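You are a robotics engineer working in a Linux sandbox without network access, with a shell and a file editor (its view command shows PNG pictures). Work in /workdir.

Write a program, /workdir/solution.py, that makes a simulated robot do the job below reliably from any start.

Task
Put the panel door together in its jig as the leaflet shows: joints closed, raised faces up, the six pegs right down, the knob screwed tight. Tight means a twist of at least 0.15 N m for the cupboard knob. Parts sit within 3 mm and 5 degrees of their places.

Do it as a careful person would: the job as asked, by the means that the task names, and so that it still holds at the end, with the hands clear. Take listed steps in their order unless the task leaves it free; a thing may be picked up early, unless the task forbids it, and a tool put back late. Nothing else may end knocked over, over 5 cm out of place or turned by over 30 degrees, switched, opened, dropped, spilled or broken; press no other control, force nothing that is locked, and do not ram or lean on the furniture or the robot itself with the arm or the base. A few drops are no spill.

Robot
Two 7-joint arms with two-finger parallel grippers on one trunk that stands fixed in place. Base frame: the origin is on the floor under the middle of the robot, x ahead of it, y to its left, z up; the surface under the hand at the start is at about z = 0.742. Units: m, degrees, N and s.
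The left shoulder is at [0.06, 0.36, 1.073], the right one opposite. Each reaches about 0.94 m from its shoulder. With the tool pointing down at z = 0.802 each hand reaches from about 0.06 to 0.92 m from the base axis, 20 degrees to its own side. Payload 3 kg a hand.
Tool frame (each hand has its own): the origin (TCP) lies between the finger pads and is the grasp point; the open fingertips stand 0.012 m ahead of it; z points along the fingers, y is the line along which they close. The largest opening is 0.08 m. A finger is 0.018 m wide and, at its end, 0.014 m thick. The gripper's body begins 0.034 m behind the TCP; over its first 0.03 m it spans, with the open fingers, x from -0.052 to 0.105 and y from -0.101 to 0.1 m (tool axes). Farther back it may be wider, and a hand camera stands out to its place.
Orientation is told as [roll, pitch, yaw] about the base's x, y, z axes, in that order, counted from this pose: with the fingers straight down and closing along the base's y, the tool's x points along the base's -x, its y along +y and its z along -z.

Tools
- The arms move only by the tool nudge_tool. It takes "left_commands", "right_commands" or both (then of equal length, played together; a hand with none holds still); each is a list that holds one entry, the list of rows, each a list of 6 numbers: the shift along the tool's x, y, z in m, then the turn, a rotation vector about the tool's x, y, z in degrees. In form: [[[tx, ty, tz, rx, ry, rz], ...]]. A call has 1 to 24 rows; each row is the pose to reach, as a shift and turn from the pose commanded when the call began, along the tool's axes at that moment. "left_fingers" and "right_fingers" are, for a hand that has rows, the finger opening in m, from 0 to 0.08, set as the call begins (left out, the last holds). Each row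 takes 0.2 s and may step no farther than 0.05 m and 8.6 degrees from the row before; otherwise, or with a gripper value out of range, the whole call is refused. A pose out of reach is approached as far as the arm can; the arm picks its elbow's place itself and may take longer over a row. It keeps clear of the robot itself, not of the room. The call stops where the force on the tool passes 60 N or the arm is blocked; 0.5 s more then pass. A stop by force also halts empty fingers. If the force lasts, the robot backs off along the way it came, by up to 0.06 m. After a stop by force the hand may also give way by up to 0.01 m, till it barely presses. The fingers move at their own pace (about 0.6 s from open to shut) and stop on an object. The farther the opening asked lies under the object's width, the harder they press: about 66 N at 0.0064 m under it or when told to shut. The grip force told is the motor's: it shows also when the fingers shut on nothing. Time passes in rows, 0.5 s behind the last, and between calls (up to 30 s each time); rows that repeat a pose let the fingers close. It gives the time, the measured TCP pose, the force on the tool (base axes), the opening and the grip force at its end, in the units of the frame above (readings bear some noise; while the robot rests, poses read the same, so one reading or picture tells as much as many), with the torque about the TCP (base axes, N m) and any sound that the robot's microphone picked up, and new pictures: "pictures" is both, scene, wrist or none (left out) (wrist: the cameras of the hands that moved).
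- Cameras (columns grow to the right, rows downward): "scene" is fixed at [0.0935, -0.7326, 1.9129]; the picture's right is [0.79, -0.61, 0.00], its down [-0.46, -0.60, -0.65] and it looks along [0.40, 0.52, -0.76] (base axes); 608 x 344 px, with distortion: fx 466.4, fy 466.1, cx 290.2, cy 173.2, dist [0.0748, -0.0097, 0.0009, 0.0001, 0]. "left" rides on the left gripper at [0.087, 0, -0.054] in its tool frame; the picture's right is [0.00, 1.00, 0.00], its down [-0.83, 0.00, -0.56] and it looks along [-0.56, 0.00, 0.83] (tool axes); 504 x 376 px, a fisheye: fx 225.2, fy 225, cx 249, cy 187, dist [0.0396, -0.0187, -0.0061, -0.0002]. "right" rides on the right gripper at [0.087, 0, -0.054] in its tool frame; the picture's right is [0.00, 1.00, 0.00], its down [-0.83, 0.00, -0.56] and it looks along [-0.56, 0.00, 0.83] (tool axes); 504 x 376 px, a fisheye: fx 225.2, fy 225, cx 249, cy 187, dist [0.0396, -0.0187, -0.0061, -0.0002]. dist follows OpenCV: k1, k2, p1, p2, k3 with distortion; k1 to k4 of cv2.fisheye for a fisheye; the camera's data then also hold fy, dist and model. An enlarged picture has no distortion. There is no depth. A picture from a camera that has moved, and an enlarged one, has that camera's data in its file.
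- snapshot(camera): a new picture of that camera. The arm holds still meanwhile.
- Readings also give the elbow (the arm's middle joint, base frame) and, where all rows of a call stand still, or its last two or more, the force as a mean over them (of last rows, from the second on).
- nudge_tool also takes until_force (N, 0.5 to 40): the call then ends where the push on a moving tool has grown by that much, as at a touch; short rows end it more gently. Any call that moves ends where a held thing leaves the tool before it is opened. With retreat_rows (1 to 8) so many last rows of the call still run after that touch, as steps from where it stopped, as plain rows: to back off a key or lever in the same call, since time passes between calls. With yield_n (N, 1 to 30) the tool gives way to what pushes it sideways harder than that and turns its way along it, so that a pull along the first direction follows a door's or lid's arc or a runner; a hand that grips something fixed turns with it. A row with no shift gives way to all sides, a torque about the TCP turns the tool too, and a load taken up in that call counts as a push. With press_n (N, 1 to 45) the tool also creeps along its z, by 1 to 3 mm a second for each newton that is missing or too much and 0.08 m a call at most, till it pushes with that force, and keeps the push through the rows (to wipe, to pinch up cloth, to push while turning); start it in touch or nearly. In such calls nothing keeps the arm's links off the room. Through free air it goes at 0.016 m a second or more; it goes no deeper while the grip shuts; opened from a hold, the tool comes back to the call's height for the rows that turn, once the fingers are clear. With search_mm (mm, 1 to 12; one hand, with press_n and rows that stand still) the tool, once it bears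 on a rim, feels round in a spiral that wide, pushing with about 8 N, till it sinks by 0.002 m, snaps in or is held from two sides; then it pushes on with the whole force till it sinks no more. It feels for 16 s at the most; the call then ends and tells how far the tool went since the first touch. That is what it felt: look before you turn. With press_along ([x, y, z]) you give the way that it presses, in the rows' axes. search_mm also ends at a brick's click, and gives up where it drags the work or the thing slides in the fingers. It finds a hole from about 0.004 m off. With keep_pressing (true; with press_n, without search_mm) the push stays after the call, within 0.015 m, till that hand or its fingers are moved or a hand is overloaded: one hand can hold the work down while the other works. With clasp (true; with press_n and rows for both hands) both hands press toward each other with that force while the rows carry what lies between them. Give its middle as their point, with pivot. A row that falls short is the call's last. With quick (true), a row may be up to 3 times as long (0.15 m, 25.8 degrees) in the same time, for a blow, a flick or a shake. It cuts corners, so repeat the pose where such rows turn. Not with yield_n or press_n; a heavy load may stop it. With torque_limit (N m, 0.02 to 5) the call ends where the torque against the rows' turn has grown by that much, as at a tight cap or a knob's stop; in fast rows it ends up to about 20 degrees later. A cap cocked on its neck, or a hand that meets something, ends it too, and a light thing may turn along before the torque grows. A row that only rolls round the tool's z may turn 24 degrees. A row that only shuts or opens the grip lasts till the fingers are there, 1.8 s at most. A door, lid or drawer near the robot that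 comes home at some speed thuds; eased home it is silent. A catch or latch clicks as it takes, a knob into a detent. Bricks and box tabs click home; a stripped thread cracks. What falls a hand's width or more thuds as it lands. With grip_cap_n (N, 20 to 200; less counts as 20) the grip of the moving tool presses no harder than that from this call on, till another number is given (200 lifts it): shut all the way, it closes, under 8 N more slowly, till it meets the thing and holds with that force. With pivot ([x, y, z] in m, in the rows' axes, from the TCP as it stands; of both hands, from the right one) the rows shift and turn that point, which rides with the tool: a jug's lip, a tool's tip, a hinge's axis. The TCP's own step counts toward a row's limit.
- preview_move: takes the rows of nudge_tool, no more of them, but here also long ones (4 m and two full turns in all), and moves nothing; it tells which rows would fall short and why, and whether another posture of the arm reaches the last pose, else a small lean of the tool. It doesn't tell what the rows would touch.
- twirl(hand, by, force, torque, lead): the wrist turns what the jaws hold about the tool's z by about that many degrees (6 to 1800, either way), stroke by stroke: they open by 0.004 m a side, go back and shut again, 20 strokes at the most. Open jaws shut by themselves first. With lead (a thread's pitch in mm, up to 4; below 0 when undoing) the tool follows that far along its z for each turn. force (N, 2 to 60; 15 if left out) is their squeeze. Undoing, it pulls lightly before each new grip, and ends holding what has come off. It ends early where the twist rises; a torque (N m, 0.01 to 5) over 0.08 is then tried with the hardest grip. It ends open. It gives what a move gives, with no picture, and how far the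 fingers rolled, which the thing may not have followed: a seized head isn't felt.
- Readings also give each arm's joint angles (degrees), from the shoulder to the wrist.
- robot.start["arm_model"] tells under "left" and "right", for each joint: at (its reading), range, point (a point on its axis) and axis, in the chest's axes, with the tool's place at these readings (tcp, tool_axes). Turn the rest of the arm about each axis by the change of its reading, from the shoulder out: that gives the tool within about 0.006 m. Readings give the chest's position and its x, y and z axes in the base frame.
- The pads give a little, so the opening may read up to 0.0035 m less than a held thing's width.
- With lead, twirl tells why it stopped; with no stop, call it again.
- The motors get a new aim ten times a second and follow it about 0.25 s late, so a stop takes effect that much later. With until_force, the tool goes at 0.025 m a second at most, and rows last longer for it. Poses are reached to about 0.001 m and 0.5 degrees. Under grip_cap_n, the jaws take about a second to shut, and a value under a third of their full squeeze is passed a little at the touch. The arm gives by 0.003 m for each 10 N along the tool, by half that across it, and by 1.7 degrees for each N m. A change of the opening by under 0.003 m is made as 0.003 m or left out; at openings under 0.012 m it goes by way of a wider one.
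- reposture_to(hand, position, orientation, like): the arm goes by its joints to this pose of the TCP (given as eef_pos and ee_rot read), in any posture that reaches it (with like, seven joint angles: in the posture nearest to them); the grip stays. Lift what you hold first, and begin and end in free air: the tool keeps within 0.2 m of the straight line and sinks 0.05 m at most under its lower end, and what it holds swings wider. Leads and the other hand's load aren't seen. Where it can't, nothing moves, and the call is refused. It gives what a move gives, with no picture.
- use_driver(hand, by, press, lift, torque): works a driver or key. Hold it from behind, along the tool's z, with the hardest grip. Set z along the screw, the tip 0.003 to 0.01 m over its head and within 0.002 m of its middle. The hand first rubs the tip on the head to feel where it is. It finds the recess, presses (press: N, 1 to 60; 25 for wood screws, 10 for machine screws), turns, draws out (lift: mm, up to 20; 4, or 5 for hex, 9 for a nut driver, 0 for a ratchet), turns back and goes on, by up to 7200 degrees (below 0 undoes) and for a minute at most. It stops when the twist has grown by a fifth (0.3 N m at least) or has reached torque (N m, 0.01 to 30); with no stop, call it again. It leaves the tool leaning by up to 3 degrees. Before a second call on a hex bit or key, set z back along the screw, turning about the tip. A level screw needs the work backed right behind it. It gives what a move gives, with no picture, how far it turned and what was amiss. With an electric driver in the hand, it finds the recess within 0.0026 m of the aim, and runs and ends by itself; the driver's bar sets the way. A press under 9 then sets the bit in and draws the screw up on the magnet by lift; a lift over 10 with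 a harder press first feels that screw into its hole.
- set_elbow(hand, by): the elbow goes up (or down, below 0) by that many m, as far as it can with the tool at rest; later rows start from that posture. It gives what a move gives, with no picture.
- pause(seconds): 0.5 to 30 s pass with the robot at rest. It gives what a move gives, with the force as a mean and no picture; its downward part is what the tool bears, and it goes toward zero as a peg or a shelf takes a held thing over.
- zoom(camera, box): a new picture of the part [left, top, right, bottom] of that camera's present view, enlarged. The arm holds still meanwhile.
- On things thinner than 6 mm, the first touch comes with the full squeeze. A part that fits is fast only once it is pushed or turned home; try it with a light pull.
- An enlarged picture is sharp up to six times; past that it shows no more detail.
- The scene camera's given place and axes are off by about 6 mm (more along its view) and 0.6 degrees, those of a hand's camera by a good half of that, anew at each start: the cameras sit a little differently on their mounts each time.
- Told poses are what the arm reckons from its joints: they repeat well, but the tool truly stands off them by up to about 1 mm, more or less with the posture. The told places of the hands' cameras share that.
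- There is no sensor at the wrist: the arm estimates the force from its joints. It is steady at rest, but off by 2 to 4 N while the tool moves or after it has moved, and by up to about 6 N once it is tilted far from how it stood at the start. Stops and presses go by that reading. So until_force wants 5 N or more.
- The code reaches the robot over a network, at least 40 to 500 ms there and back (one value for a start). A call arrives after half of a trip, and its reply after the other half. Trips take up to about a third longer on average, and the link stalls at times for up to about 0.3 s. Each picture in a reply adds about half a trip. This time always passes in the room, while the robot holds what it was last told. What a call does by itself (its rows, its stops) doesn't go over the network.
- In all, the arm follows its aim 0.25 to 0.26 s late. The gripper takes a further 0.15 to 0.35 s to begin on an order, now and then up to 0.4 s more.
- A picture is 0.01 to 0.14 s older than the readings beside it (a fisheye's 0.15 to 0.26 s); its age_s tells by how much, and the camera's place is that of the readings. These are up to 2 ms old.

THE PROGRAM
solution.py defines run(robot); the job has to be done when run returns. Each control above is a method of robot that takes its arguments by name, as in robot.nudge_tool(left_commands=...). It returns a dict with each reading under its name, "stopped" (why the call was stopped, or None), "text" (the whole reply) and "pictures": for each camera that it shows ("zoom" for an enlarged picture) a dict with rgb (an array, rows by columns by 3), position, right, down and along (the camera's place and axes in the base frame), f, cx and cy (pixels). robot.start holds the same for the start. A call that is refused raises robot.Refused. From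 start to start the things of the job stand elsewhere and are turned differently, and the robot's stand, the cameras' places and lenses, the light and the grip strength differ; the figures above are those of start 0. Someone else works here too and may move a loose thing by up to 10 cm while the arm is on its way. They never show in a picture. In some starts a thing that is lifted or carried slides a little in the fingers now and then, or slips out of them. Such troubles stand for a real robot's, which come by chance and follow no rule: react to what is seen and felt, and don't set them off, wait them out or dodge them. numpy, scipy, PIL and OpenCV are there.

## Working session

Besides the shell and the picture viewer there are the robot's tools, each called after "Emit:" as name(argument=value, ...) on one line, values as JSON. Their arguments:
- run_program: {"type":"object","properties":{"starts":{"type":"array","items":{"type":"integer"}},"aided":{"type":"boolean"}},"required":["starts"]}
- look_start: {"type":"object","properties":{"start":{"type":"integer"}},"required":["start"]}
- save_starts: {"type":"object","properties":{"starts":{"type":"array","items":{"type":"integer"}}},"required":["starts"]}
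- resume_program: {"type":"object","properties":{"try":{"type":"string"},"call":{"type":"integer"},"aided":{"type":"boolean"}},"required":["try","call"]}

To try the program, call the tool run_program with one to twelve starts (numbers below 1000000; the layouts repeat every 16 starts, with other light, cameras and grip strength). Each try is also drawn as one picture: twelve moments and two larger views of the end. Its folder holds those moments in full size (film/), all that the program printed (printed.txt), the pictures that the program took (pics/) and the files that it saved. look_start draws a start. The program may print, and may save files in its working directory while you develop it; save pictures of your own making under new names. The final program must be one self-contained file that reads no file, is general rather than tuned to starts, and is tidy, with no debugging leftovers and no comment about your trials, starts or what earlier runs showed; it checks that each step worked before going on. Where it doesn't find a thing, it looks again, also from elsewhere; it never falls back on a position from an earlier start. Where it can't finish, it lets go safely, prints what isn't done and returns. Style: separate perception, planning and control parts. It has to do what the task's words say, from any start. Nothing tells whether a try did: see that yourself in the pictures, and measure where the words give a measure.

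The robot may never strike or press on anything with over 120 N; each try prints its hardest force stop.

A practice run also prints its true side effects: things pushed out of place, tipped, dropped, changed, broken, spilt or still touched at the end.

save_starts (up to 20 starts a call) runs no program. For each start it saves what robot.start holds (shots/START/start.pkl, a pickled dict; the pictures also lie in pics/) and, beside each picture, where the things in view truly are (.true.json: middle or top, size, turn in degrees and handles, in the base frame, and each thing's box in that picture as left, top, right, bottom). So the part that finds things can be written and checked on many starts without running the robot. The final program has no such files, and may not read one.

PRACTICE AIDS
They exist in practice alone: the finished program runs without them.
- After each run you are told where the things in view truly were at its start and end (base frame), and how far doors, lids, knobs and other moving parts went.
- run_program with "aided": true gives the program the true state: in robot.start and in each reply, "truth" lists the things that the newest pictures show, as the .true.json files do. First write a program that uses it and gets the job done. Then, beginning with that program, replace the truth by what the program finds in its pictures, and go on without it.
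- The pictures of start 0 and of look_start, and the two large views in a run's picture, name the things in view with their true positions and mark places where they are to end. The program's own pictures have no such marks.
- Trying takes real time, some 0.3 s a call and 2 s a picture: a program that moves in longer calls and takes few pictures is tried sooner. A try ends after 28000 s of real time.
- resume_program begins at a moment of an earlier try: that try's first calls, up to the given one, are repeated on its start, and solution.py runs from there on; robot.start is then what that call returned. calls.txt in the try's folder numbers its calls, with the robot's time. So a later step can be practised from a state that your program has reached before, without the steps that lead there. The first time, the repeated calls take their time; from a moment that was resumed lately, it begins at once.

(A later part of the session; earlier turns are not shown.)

Emit:
run_program(starts=[0,33,34,37,38,39,43,44,45,47], aided=true)

```text
start 0: the program ran to its end; ended at 1139 s after 555 calls; force stops 0; side effects: none; picture: runs/016_start0/film.png
truly, at the start (base frame, m): knob stile middle [0.475, 0.079, 0.769], turned -91.0 degrees; end rail middle [0.653, 0.515, 0.764], turned 83.0 degrees; lock rail middle [0.577, 0.168, 0.764], turned -38.0 degrees; end rail middle [0.54, 0.334, 0.764], turned -116.0 degrees; short raised panel middle [0.718, -0.153, 0.763], turned -91.0 degrees; short raised panel middle [0.59, -0.12, 0.763], turned -47.0 degrees; short muntin middle [0.491, -0.264, 0.764], turned 150.0 degrees; long raised panel middle [0.753, -0.291, 0.763], turned 25.0 degrees; long raised panel middle [0.626, -0.285, 0.763],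 turned -91.0 degrees; long muntin middle [0.599, -0.021, 0.764], turned 167.0 degrees; drawbore peg middle [0.705, 0.421, 0.776], turned -91.0 degrees; drawbore peg middle [0.704, 0.379, 0.776], turned -91.0 degrees; drawbore peg middle [0.703, 0.302, 0.774], turned -112.0 degrees; drawbore peg middle [0.772, 0.495, 0.774], turned 20.0 degrees; drawbore peg middle [0.746, 0.378, 0.776], turned -91.0 degrees; drawbore peg middle [0.77, 0.32, 0.774], turned 125.0 degrees
truly, at the end (base frame, m): knob stile middle [0.592, 0.075, 0.769], turned -90.0 degrees; end rail middle [0.668, -0.055, 0.764], turned 90.0 degrees; lock rail middle [0.668, 0.095, 0.764], turned -90.0 degrees; end rail middle [0.668, 0.205, 0.764], turned -90.0 degrees; short raised panel middle [0.635, 0.152, 0.763], turned -90.0 degrees; short raised panel middle [0.706, 0.152, 0.763], turned 90.0 degrees; short muntin middle [0.67, 0.152, 0.764], turned 90.0 degrees; long raised panel middle [0.633, 0.018, 0.763], turned 89.0 degrees; long raised panel middle [0.704, 0.018, 0.763], turned -91.0 degrees; long muntin middle [0.669, 0.018, 0.764], turned 89.0 degrees; drawbore peg middle [0.594, 0.095, 0.774], turned -100.0 degrees; drawbore peg middle [0.594, -0.055, 0.774], turned -101.0 degrees; drawbore peg middle [0.742, -0.055, 0.774], turned -102.0 degrees; drawbore peg middle [0.594, 0.205, 0.774], turned 12.0 degrees; drawbore peg middle [0.743, 0.205, 0.774], turned -102.0 degrees; drawbore peg middle [0.743, 0.094, 0.774], turned 123.0 degrees
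The door is together.
fitted 17 calls 555 sim 1138 real 1385

start 33: the program ran to its end; ended at 1079 s after 622 calls; force stops 0; side effects: none; picture: runs/016_start33/film.png
truly, at the start (base frame, m): knob stile middle [0.535, 0.133, 0.76], turned -91.0 degrees; end rail middle [0.596, 0.512, 0.755], turned 36.0 degrees; lock rail middle [0.685, 0.191, 0.755], turned -23.0 degrees; end rail middle [0.63, 0.36, 0.755], turned 89.0 degrees; short raised panel middle [0.778, -0.099, 0.754], turned -91.0 degrees; short raised panel middle [0.688, -0.097, 0.754], turned -91.0 degrees; short muntin middle [0.567, -0.224, 0.755], turned 146.0 degrees; long raised panel middle [0.835, -0.241, 0.754], turned 139.0 degrees; long raised panel middle [0.686, -0.231, 0.754], turned -91.0 degrees; long muntin middle [0.668, 0.024, 0.755], turned 17.0 degrees; drawbore peg middle [0.764, 0.474, 0.767], turned -91.0 degrees; drawbore peg middle [0.764, 0.432, 0.767], turned -91.0 degrees; drawbore peg middle [0.715, 0.406, 0.765], turned -20.0 degrees; drawbore peg middle [0.806, 0.474, 0.767], turned -91.0 degrees; drawbore peg middle [0.806, 0.432, 0.767], turned -91.0 degrees; drawbore peg middle [0.805, 0.39, 0.767], turned -91.0 degrees
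truly, at the end (base frame, m): knob stile middle [0.652, 0.131, 0.76], turned -91.0 degrees; end rail middle [0.726, 0.0, 0.755], turned 89.0 degrees; lock rail middle [0.729, 0.15, 0.755], turned -91.0 degrees; end rail middle [0.732, 0.259, 0.755], turned -91.0 degrees; short raised panel middle [0.696, 0.207, 0.754], turned -91.0 degrees; short raised panel middle [0.767, 0.206, 0.754], turned -91.0 degrees; short muntin middle [0.732, 0.207, 0.755], turned -91.0 degrees; long raised panel middle [0.694, 0.073, 0.754], turned 89.0 degrees; long raised panel middle [0.765, 0.072, 0.754], turned -91.0 degrees; long muntin middle [0.729, 0.073, 0.755], turned 89.0 degrees; drawbore peg middle [0.655, 0.151, 0.765], turned -125.0 degrees; drawbore peg middle [0.651, 0.001, 0.765], turned -102.0 degrees; drawbore peg middle [0.804, 0.148, 0.765], turned -12.0 degrees; drawbore peg middle [0.657, 0.26, 0.765], turned -80.0 degrees; drawbore peg middle [0.806, 0.258, 0.765], turned -102.0 degrees; drawbore peg middle [0.8, -0.002, 0.765], turned -125.0 degrees
The door is together.
fitted 17 calls 622 sim 1079 real 1347

start 34: the program ran to its end; ended at 552 s after 346 calls; force stops 0; side effects: none; picture: runs/016_start34/film.png
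truly, at the start (base frame, m): knob stile middle [0.523, 0.207, 0.77], turned -83.0 degrees; end rail middle [0.527, 0.659, 0.763], turned 58.0 degrees; lock rail middle [0.539, 0.504, 0.765], turned -90.0 degrees; end rail middle [0.635, 0.396, 0.765], turned 105.0 degrees; short raised panel middle [0.795, 0.01, 0.764], turned -83.0 degrees; short raised panel middle [0.69, 0.109, 0.764], turned 116.0 degrees; short muntin middle [0.647, 0.271, 0.765], turned -113.0 degrees; long raised panel middle [0.861, -0.08, 0.764], turned 21.0 degrees; long raised panel middle [0.721, -0.134, 0.764], turned -83.0 degrees; long muntin middle [0.694, -0.037, 0.765], turned -166.0 degrees; drawbore peg middle [0.705, 0.576, 0.777], turned -83.0 degrees; drawbore peg middle [0.71, 0.534, 0.777], turned -83.0 degrees; drawbore peg middle [0.74, 0.46, 0.775], turned -107.0 degrees; drawbore peg middle [0.737, 0.668, 0.775], turned 130.0 degrees; drawbore peg middle [0.752, 0.539, 0.777], turned -83.0 degrees; drawbore peg middle [0.757, 0.498, 0.777], turned -83.0 degrees
truly, at the end (base frame, m): knob stile middle [0.523, 0.207, 0.77], turned -83.0 degrees; end rail middle [0.527, 0.659, 0.763], turned 58.0 degrees; lock rail middle [0.539, 0.504, 0.765], turned -90.0 degrees; end rail middle [0.635, 0.396, 0.765], turned 105.0 degrees; short raised panel middle [0.795, 0.01, 0.764], turned -83.0 degrees; short raised panel middle [0.69, 0.109, 0.764], turned 116.0 degrees; short muntin middle [0.647, 0.271, 0.765], turned -113.0 degrees; long raised panel middle [0.861, -0.08, 0.764], turned 21.0 degrees; long raised panel middle [0.721, -0.134, 0.764], turned -83.0 degrees; long muntin middle [0.694, -0.037, 0.765], turned -166.0 degrees; drawbore peg middle [0.705,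 0.576, 0.777], turned -83.0 degrees; drawbore peg middle [0.71, 0.534, 0.777], turned -83.0 degrees; drawbore peg middle [0.74, 0.46, 0.775], turned -107.0 degrees; drawbore peg middle [0.737, 0.668, 0.775], turned 130.0 degrees; drawbore peg middle [0.752, 0.539, 0.777], turned -83.0 degrees; drawbore peg middle [0.757, 0.498, 0.777], turned -83.0 degrees
Stopped because the right camera cannot be calibrated. Not fitted: 2 x end rail, 1 x lock rail, 2 x short panel, 2 x long panel, 1 x short muntin, 1 x long muntin, 1 x knob stile, 6 x peg, 1 x knob
fitted 0 calls 346 sim 552 real 516

start 37: the program ran to its end; ended at 1929 s after 1428 calls; force stops 1, the hardest at 60 N; side effects: none; picture: runs/016_start37/film.png
truly, at the start (base frame, m): knob stile middle [0.463, 0.037, 0.764], turned -91.0 degrees; end rail middle [0.567, 0.45, 0.759], turned 86.0 degrees; lock rail middle [0.558, 0.336, 0.759], turned -91.0 degrees; end rail middle [0.542, 0.252, 0.759], turned -78.0 degrees; short raised panel middle [0.707, -0.193, 0.758], turned -91.0 degrees; short raised panel middle [0.607, -0.147, 0.758], turned 12.0 degrees; short muntin middle [0.616, 0.041, 0.759], turned -152.0 degrees; long raised panel middle [0.706, -0.327, 0.758], turned -91.0 degrees; long raised panel middle [0.633, -0.347, 0.758], turned -90.0 degrees; long muntin middle [0.501, -0.363, 0.759], turned 54.0 degrees; drawbore peg middle [0.657, 0.407, 0.769], turned 62.0 degrees; drawbore peg middle [0.69, 0.338, 0.771], turned -91.0 degrees; drawbore peg middle [0.687, 0.247, 0.769], turned -94.0 degrees; drawbore peg middle [0.72, 0.441, 0.769], turned -69.0 degrees; drawbore peg middle [0.732, 0.338, 0.771], turned -91.0 degrees; drawbore peg middle [0.731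, 0.296, 0.771], turned -91.0 degrees
truly, at the end (base frame, m): knob stile middle [0.584, 0.034, 0.764], turned -91.0 degrees; end rail middle [0.658, -0.096, 0.759], turned 90.0 degrees; lock rail middle [0.66, 0.054, 0.759], turned -90.0 degrees; end rail middle [0.662, 0.164, 0.759], turned -90.0 degrees; short raised panel middle [0.627, 0.112, 0.758], turned -90.0 degrees; short raised panel middle [0.698, 0.112, 0.758], turned 90.0 degrees; short muntin middle [0.662, 0.112, 0.759], turned 90.0 degrees; long raised panel middle [0.625, -0.022, 0.758], turned -91.0 degrees; long raised panel middle [0.696, -0.023, 0.758], turned -91.0 degrees; long muntin middle [0.661, -0.022, 0.759], turned 89.0 degrees; drawbore peg middle [0.599, -0.094, 0.775], turned 0.0 degrees; drawbore peg middle [0.736, 0.165, 0.769], turned -91.0 degrees; drawbore peg middle [0.733, -0.096, 0.769], turned -102.0 degrees; drawbore peg middle [0.584, -0.096, 0.769], turned -69.0 degrees; drawbore peg middle [0.734, 0.054, 0.769], turned -91.0 degrees; drawbore peg middle [0.736, 0.085, 0.775], turned -180.0 degrees
Stopped because no peg is in sight. Not fitted: 2 x peg, 1 x knob
fitted 14 calls 1428 sim 1928 real 1911

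start 38: the program ran to its end; ended at 831 s after 531 calls; force stops 0; side effects: none; picture: runs/016_start38/film.png
truly, at the start (base frame, m): knob stile middle [0.385, 0.073, 0.758], turned 95.0 degrees; end rail middle [0.479, 0.559, 0.753], turned -83.0 degrees; lock rail middle [0.476, 0.483, 0.753], turned 88.0 degrees; end rail middle [0.429, 0.365, 0.753], turned -91.0 degrees; short raised panel middle [0.643, -0.092, 0.752], turned -87.0 degrees; short raised panel middle [0.542, -0.099, 0.752], turned -114.0 degrees; short muntin middle [0.521, 0.038, 0.753], turned 80.0 degrees; long raised panel middle [0.698, -0.212, 0.752], turned 23.0 degrees; long raised panel middle [0.543, -0.279, 0.752], turned -107.0 degrees; long muntin middle [0.424, -0.238, 0.753], turned -87.0 degrees; drawbore peg middle [0.593, 0.479, 0.765], turned -87.0 degrees; drawbore peg middle [0.595, 0.437, 0.765], turned -87.0 degrees; drawbore peg middle [0.578, 0.371, 0.763], turned -91.0 degrees; drawbore peg middle [0.615, 0.581, 0.751], turned -99.0 degrees; drawbore peg middle [0.637, 0.439, 0.765], turned -87.0 degrees; drawbore peg middle [0.639, 0.397, 0.765], turned -87.0 degrees
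truly, at the end (base frame, m): knob stile middle [0.385, 0.073, 0.758], turned 95.0 degrees; end rail middle [0.589, 0.003, 0.753], turned 93.0 degrees; lock rail middle [0.582, 0.153, 0.753], turned 93.0 degrees; end rail middle [0.577, 0.263, 0.753], turned -87.0 degrees; short raised panel middle [0.545, 0.208, 0.752], turned -87.0 degrees; short raised panel middle [0.616, 0.212, 0.752], turned -87.0 degrees; short muntin middle [0.58, 0.21, 0.753], turned 93.0 degrees; long raised panel middle [0.551, 0.074, 0.752], turned 93.0 degrees; long raised panel middle [0.622, 0.078, 0.752], turned -87.0 degrees; long muntin middle [0.586, 0.076, 0.753], turned -87.0 degrees; drawbore peg middle [0.593, 0.479, 0.765], turned -87.0 degrees; drawbore peg middle [0.595, 0.437, 0.765], turned -87.0 degrees; drawbore peg middle [0.578, 0.371, 0.763], turned -91.0 degrees; drawbore peg middle [0.615, 0.581, 0.751], turned -99.0 degrees; drawbore peg middle [0.637, 0.439, 0.765], turned -87.0 degrees; drawbore peg middle [0.639, 0.397, 0.765], turned -87.0 degrees
Stopped because the knob stile was not where it had been. Not fitted: 1 x knob stile, 6 x peg, 1 x knob
fitted 9 calls 531 sim 831 real 938

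start 39: the program ran to its end; ended at 1058 s after 606 calls; force stops 0; side effects: none; picture: runs/016_start39/film.png
truly, at the start (base frame, m): knob stile middle [0.513, -0.029, 0.76], turned -76.0 degrees; end rail middle [0.748, 0.428, 0.755], turned 60.0 degrees; lock rail middle [0.56, 0.307, 0.755], turned -91.0 degrees; end rail middle [0.559, 0.235, 0.755], turned 89.0 degrees; short raised panel middle [0.708, -0.223, 0.754], turned -91.0 degrees; short raised panel middle [0.618, -0.222, 0.754], turned -91.0 degrees; short muntin middle [0.648, 0.031, 0.755], turned -100.0 degrees; long raised panel middle [0.761, -0.364, 0.754], turned -78.0 degrees; long raised panel middle [0.629, -0.4, 0.754], turned 91.0 degrees; long muntin middle [0.479, -0.407, 0.755], turned -33.0 degrees; drawbore peg middle [0.692, 0.35, 0.767], turned -91.0 degrees; drawbore peg middle [0.692, 0.308, 0.767], turned -91.0 degrees; drawbore peg middle [0.646, 0.168, 0.765], turned 123.0 degrees; drawbore peg middle [0.734, 0.349, 0.767], turned -91.0 degrees; drawbore peg middle [0.734, 0.307, 0.767], turned -91.0 degrees; drawbore peg middle [0.756, 0.225, 0.765], turned -12.0 degrees
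truly, at the end (base frame, m): knob stile middle [0.575, 0.008, 0.76], turned -91.0 degrees; end rail middle [0.649, -0.123, 0.755], turned 89.0 degrees; lock rail middle [0.652, 0.026, 0.755], turned -91.0 degrees; end rail middle [0.654, 0.136, 0.755], turned -91.0 degrees; short raised panel middle [0.62, 0.084, 0.754], turned -91.0 degrees; short raised panel middle [0.691, 0.082, 0.754], turned -91.0 degrees; short muntin middle [0.655, 0.083, 0.755], turned -91.0 degrees; long raised panel middle [0.617, -0.05, 0.754], turned -91.0 degrees; long raised panel middle [0.688, -0.051, 0.754], turned 89.0 degrees; long muntin middle [0.652, -0.05, 0.755], turned -91.0 degrees; drawbore peg middle [0.578, 0.028, 0.765], turned -80.0 degrees; drawbore peg middle [0.575, -0.122, 0.765], turned -79.0 degrees; drawbore peg middle [0.727, 0.024, 0.765], turned 122.0 degrees; drawbore peg middle [0.579, 0.138, 0.765], turned -102.0 degrees; drawbore peg middle [0.729, 0.134, 0.765], turned -102.0 degrees; drawbore peg middle [0.723, -0.126, 0.765], turned -35.0 degrees
The door is together.
fitted 17 calls 606 sim 1057 real 1257

start 43: the program ran to its end; ended at 1292 s after 875 calls; force stops 0; side effects: none; picture: runs/016_start43/film.png
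truly, at the start (base frame, m): knob stile middle [0.494, 0.107, 0.761], turned -96.0 degrees; end rail middle [0.576, 0.474, 0.756], turned 159.0 degrees; lock rail middle [0.775, 0.516, 0.756], turned -95.0 degrees; end rail middle [0.62, 0.243, 0.756], turned -155.0 degrees; short raised panel middle [0.714, -0.146, 0.755], turned -96.0 degrees; short raised panel middle [0.628, -0.055, 0.755], turned 26.0 degrees; short muntin middle [0.615, 0.04, 0.756], turned 5.0 degrees; long raised panel middle [0.763, -0.243, 0.755], turned 175.0 degrees; long raised panel middle [0.61, -0.27, 0.755], turned -96.0 degrees; long muntin middle [0.504, -0.194, 0.756], turned 171.0 degrees; drawbore peg middle [0.754, 0.426, 0.768], turned -96.0 degrees; drawbore peg middle [0.749, 0.384, 0.768], turned -96.0 degrees; drawbore peg middle [0.717, 0.238, 0.766], turned 91.0 degrees; drawbore peg middle [0.796, 0.421, 0.768], turned -96.0 degrees; drawbore peg middle [0.791, 0.379, 0.768], turned -96.0 degrees; drawbore peg middle [0.787, 0.338, 0.768], turned -96.0 degrees
truly, at the end (base frame, m): knob stile middle [0.507, 0.101, 0.761], turned -95.0 degrees; end rail middle [0.692, -0.046, 0.756], turned 85.0 degrees; lock rail middle [0.705, 0.105, 0.756], turned -96.0 degrees; end rail middle [0.715, 0.213, 0.756], turned -95.0 degrees; short raised panel middle [0.733, -0.148, 0.755], turned -95.0 degrees; short raised panel middle [0.747, 0.158, 0.755], turned 85.0 degrees; short muntin middle [0.621, -0.107, 0.756], turned -5.0 degrees; long raised panel middle [0.68, 0.03, 0.755], turned -95.0 degrees; long raised panel middle [0.735, 0.025, 0.755], turned -95.0 degrees; long muntin middle [0.524, -0.199, 0.756], turned 172.0 degrees; drawbore peg middle [0.76,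 0.425, 0.768], turned -95.0 degrees; drawbore peg middle [0.757, 0.383, 0.768], turned -95.0 degrees; drawbore peg middle [0.753, 0.342, 0.768], turned 86.0 degrees; drawbore peg middle [0.802, 0.422, 0.768], turned -95.0 degrees; drawbore peg middle [0.799, 0.38, 0.768], turned -95.0 degrees; drawbore peg middle [0.795, 0.338, 0.768], turned -95.0 degrees
Stopped because the long panel did not go home. Not fitted: 2 x long panel, 1 x short muntin, 1 x long muntin, 1 x short panel, 1 x knob stile, 6 x peg, 1 x knob
fitted 4 calls 875 sim 1292 real 1374

start 44: the program ran to its end; ended at 1606 s after 964 calls; force stops 0; side effects: none; picture: runs/016_start44/film.png
truly, at the start (base frame, m): knob stile middle [0.505, -0.002, 0.768], turned -95.0 degrees; end rail middle [0.705, 0.536, 0.76], turned -80.0 degrees; lock rail middle [0.617, 0.389, 0.763], turned -93.0 degrees; end rail middle [0.598, 0.297, 0.763], turned -80.0 degrees; short raised panel middle [0.772, -0.151, 0.762], turned -82.0 degrees; short raised panel middle [0.65, -0.126, 0.762], turned 122.0 degrees; short muntin middle [0.667, 0.15, 0.763], turned -151.0 degrees; long raised panel middle [0.771, -0.371, 0.759], turned -170.0 degrees; long raised panel middle [0.719, -0.248, 0.762], turned 0.0 degrees; long muntin middle [0.67, -0.008, 0.763], turned 7.0 degrees; drawbore peg middle [0.751, 0.428, 0.775], turned -93.0 degrees; drawbore peg middle [0.749, 0.386, 0.775], turned -93.0 degrees; drawbore peg middle [0.72, 0.266, 0.773], turned 102.0 degrees; drawbore peg middle [0.79, 0.451, 0.773], turned -164.0 degrees; drawbore peg middle [0.791, 0.384, 0.775], turned -93.0 degrees; drawbore peg middle [0.789, 0.342, 0.775], turned -93.0 degrees
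truly, at the end (base frame, m): knob stile middle [0.505, -0.002, 0.768], turned -95.0 degrees; end rail middle [0.702, -0.046, 0.763], turned 88.0 degrees; lock rail middle [0.71, 0.105, 0.763], turned -93.0 degrees; end rail middle [0.715, 0.215, 0.763], turned -93.0 degrees; short raised panel middle [0.678, 0.163, 0.762], turned -93.0 degrees; short raised panel middle [0.749, 0.16, 0.762], turned 87.0 degrees; short muntin middle [0.713, 0.161, 0.763], turned -93.0 degrees; long raised panel middle [0.671, 0.029, 0.762], turned -93.0 degrees; long raised panel middle [0.742, 0.026, 0.762], turned 87.0 degrees; long muntin middle [0.707, 0.027, 0.763], turned 87.0 degrees; drawbore peg middle [0.751, 0.428, 0.775], turned -93.0 degrees; drawbore peg middle [0.749, 0.386, 0.775], turned -93.0 degrees; drawbore peg middle [0.748, 0.344, 0.775], turned 99.0 degrees; drawbore peg middle [0.79, 0.451, 0.773], turned -164.0 degrees; drawbore peg middle [0.791, 0.384, 0.775], turned -93.0 degrees; drawbore peg middle [0.789, 0.342, 0.775], turned -93.0 degrees
Stopped because the long panel cannot be got at. Not fitted: 1 x long panel, 1 x knob stile, 6 x peg, 1 x knob
fitted 8 calls 964 sim 1606 real 1767

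start 45: the program ran to its end; ended at 1296 s after 884 calls; force stops 0; side effects: none; picture: runs/016_start45/film.png
truly, at the start (base frame, m): knob stile middle [0.478, 0.061, 0.774], turned -93.0 degrees; end rail middle [0.773, 0.512, 0.765], turned -90.0 degrees; lock rail middle [0.589, 0.395, 0.769], turned 180.0 degrees; end rail middle [0.665, -0.028, 0.769], turned 11.0 degrees; short raised panel middle [0.713, -0.179, 0.768], turned -93.0 degrees; short raised panel middle [0.623, -0.174, 0.768], turned -93.0 degrees; short muntin middle [0.549, 0.031, 0.769], turned 66.0 degrees; long raised panel middle [0.757, -0.316, 0.768], turned 130.0 degrees; long raised panel middle [0.607, -0.358, 0.768], turned 69.0 degrees; long muntin middle [0.502, -0.316, 0.769], turned 78.0 degrees; drawbore peg middle [0.719, 0.395, 0.781], turned -93.0 degrees; drawbore peg middle [0.717, 0.353, 0.781], turned -93.0 degrees; drawbore peg middle [0.734, 0.275, 0.779], turned -69.0 degrees; drawbore peg middle [0.766, 0.438, 0.779], turned 38.0 degrees; drawbore peg middle [0.759, 0.35, 0.781], turned -93.0 degrees; drawbore peg middle [0.757, 0.309, 0.781], turned -93.0 degrees
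truly, at the end (base frame, m): knob stile middle [0.597, 0.06, 0.774], turned -93.0 degrees; end rail middle [0.681, 0.184, 0.769], turned -95.0 degrees; lock rail middle [0.675, 0.074, 0.769], turned -95.0 degrees; end rail middle [0.667, -0.076, 0.769], turned 85.0 degrees; short raised panel middle [0.644, 0.134, 0.768], turned -94.0 degrees; short raised panel middle [0.715, 0.128, 0.768], turned -94.0 degrees; short muntin middle [0.68, 0.131, 0.769], turned 86.0 degrees; long raised panel middle [0.637, 0.0, 0.768], turned 86.0 degrees; long raised panel middle [0.708, -0.006, 0.768], turned 87.0 degrees; long muntin middle [0.672, -0.003, 0.769], turned 87.0 degrees; drawbore peg middle [0.601, 0.081, 0.779], turned -104.0 degrees; drawbore peg middle [0.592, -0.07, 0.779], turned -105.0 degrees; drawbore peg middle [0.741, -0.082, 0.779], turned -82.0 degrees; drawbore peg middle [0.772, 0.43, 0.764], turned 6.0 degrees; drawbore peg middle [0.755, 0.177, 0.779], turned -96.0 degrees; drawbore peg middle [0.749, 0.068, 0.779], turned -105.0 degrees
Stopped because the peg cannot be got at. Not fitted: 1 x peg, 1 x knob
fitted 15 calls 884 sim 1296 real 1514

start 47: the program ran to its end; ended at 1645 s after 1095 calls; force stops 0; side effects: none; picture: runs/016_start47/film.png
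truly, at the start (base frame, m): knob stile middle [0.498, 0.094, 0.765], turned -86.0 degrees; end rail middle [0.559, 0.179, 0.76], turned -4.0 degrees; lock rail middle [0.479, 0.513, 0.76], turned 162.0 degrees; end rail middle [0.633, 0.348, 0.76], turned -8.0 degrees; short raised panel middle [0.761, -0.115, 0.759], turned -86.0 degrees; short raised panel middle [0.666, -0.092, 0.759], turned -33.0 degrees; short muntin middle [0.518, -0.185, 0.76], turned -177.0 degrees; long raised panel middle [0.841, -0.267, 0.759], turned 127.0 degrees; long raised panel middle [0.681, -0.256, 0.759], turned -86.0 degrees; long muntin middle [0.606, -0.296, 0.76], turned -87.0 degrees; drawbore peg middle [0.696, 0.454, 0.772], turned -86.0 degrees; drawbore peg middle [0.699, 0.412, 0.772], turned -86.0 degrees; drawbore peg middle [0.712, 0.334, 0.77], turned 127.0 degrees; drawbore peg middle [0.746, 0.538, 0.77], turned -135.0 degrees; drawbore peg middle [0.831, 0.42, 0.743], turned 92.0 degrees; drawbore peg middle [0.744, 0.374, 0.772], turned -86.0 degrees
truly, at the end (base frame, m): knob stile middle [0.498, 0.094, 0.765], turned -86.0 degrees; end rail middle [0.685, 0.238, 0.76], turned -86.0 degrees; lock rail middle [0.693, 0.128, 0.76], turned 94.0 degrees; end rail middle [0.704, -0.022, 0.76], turned 95.0 degrees; short raised panel middle [0.655, 0.183, 0.759], turned -86.0 degrees; short raised panel middle [0.726, 0.188, 0.759], turned 94.0 degrees; short muntin middle [0.69, 0.186, 0.76], turned -86.0 degrees; long raised panel middle [0.665, 0.048, 0.759], turned 94.0 degrees; long raised panel middle [0.735, 0.054, 0.759], turned -86.0 degrees; long muntin middle [0.7, 0.051, 0.76], turned -86.0 degrees; drawbore peg middle [0.696, 0.454, 0.772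], turned -86.0 degrees; drawbore peg middle [0.699, 0.413, 0.772], turned -86.0 degrees; drawbore peg middle [0.712, 0.334, 0.77], turned 127.0 degrees; drawbore peg middle [0.746, 0.538, 0.77], turned -135.0 degrees; drawbore peg middle [0.831, 0.42, 0.743], turned 92.0 degrees; drawbore peg middle [0.744, 0.374, 0.772], turned -86.0 degrees
Stopped because the long panel cannot be got at. Not fitted: 1 x long panel, 1 x knob stile, 6 x peg, 1 x knob
fitted 8 calls 1095 sim 1645 real 1796
```

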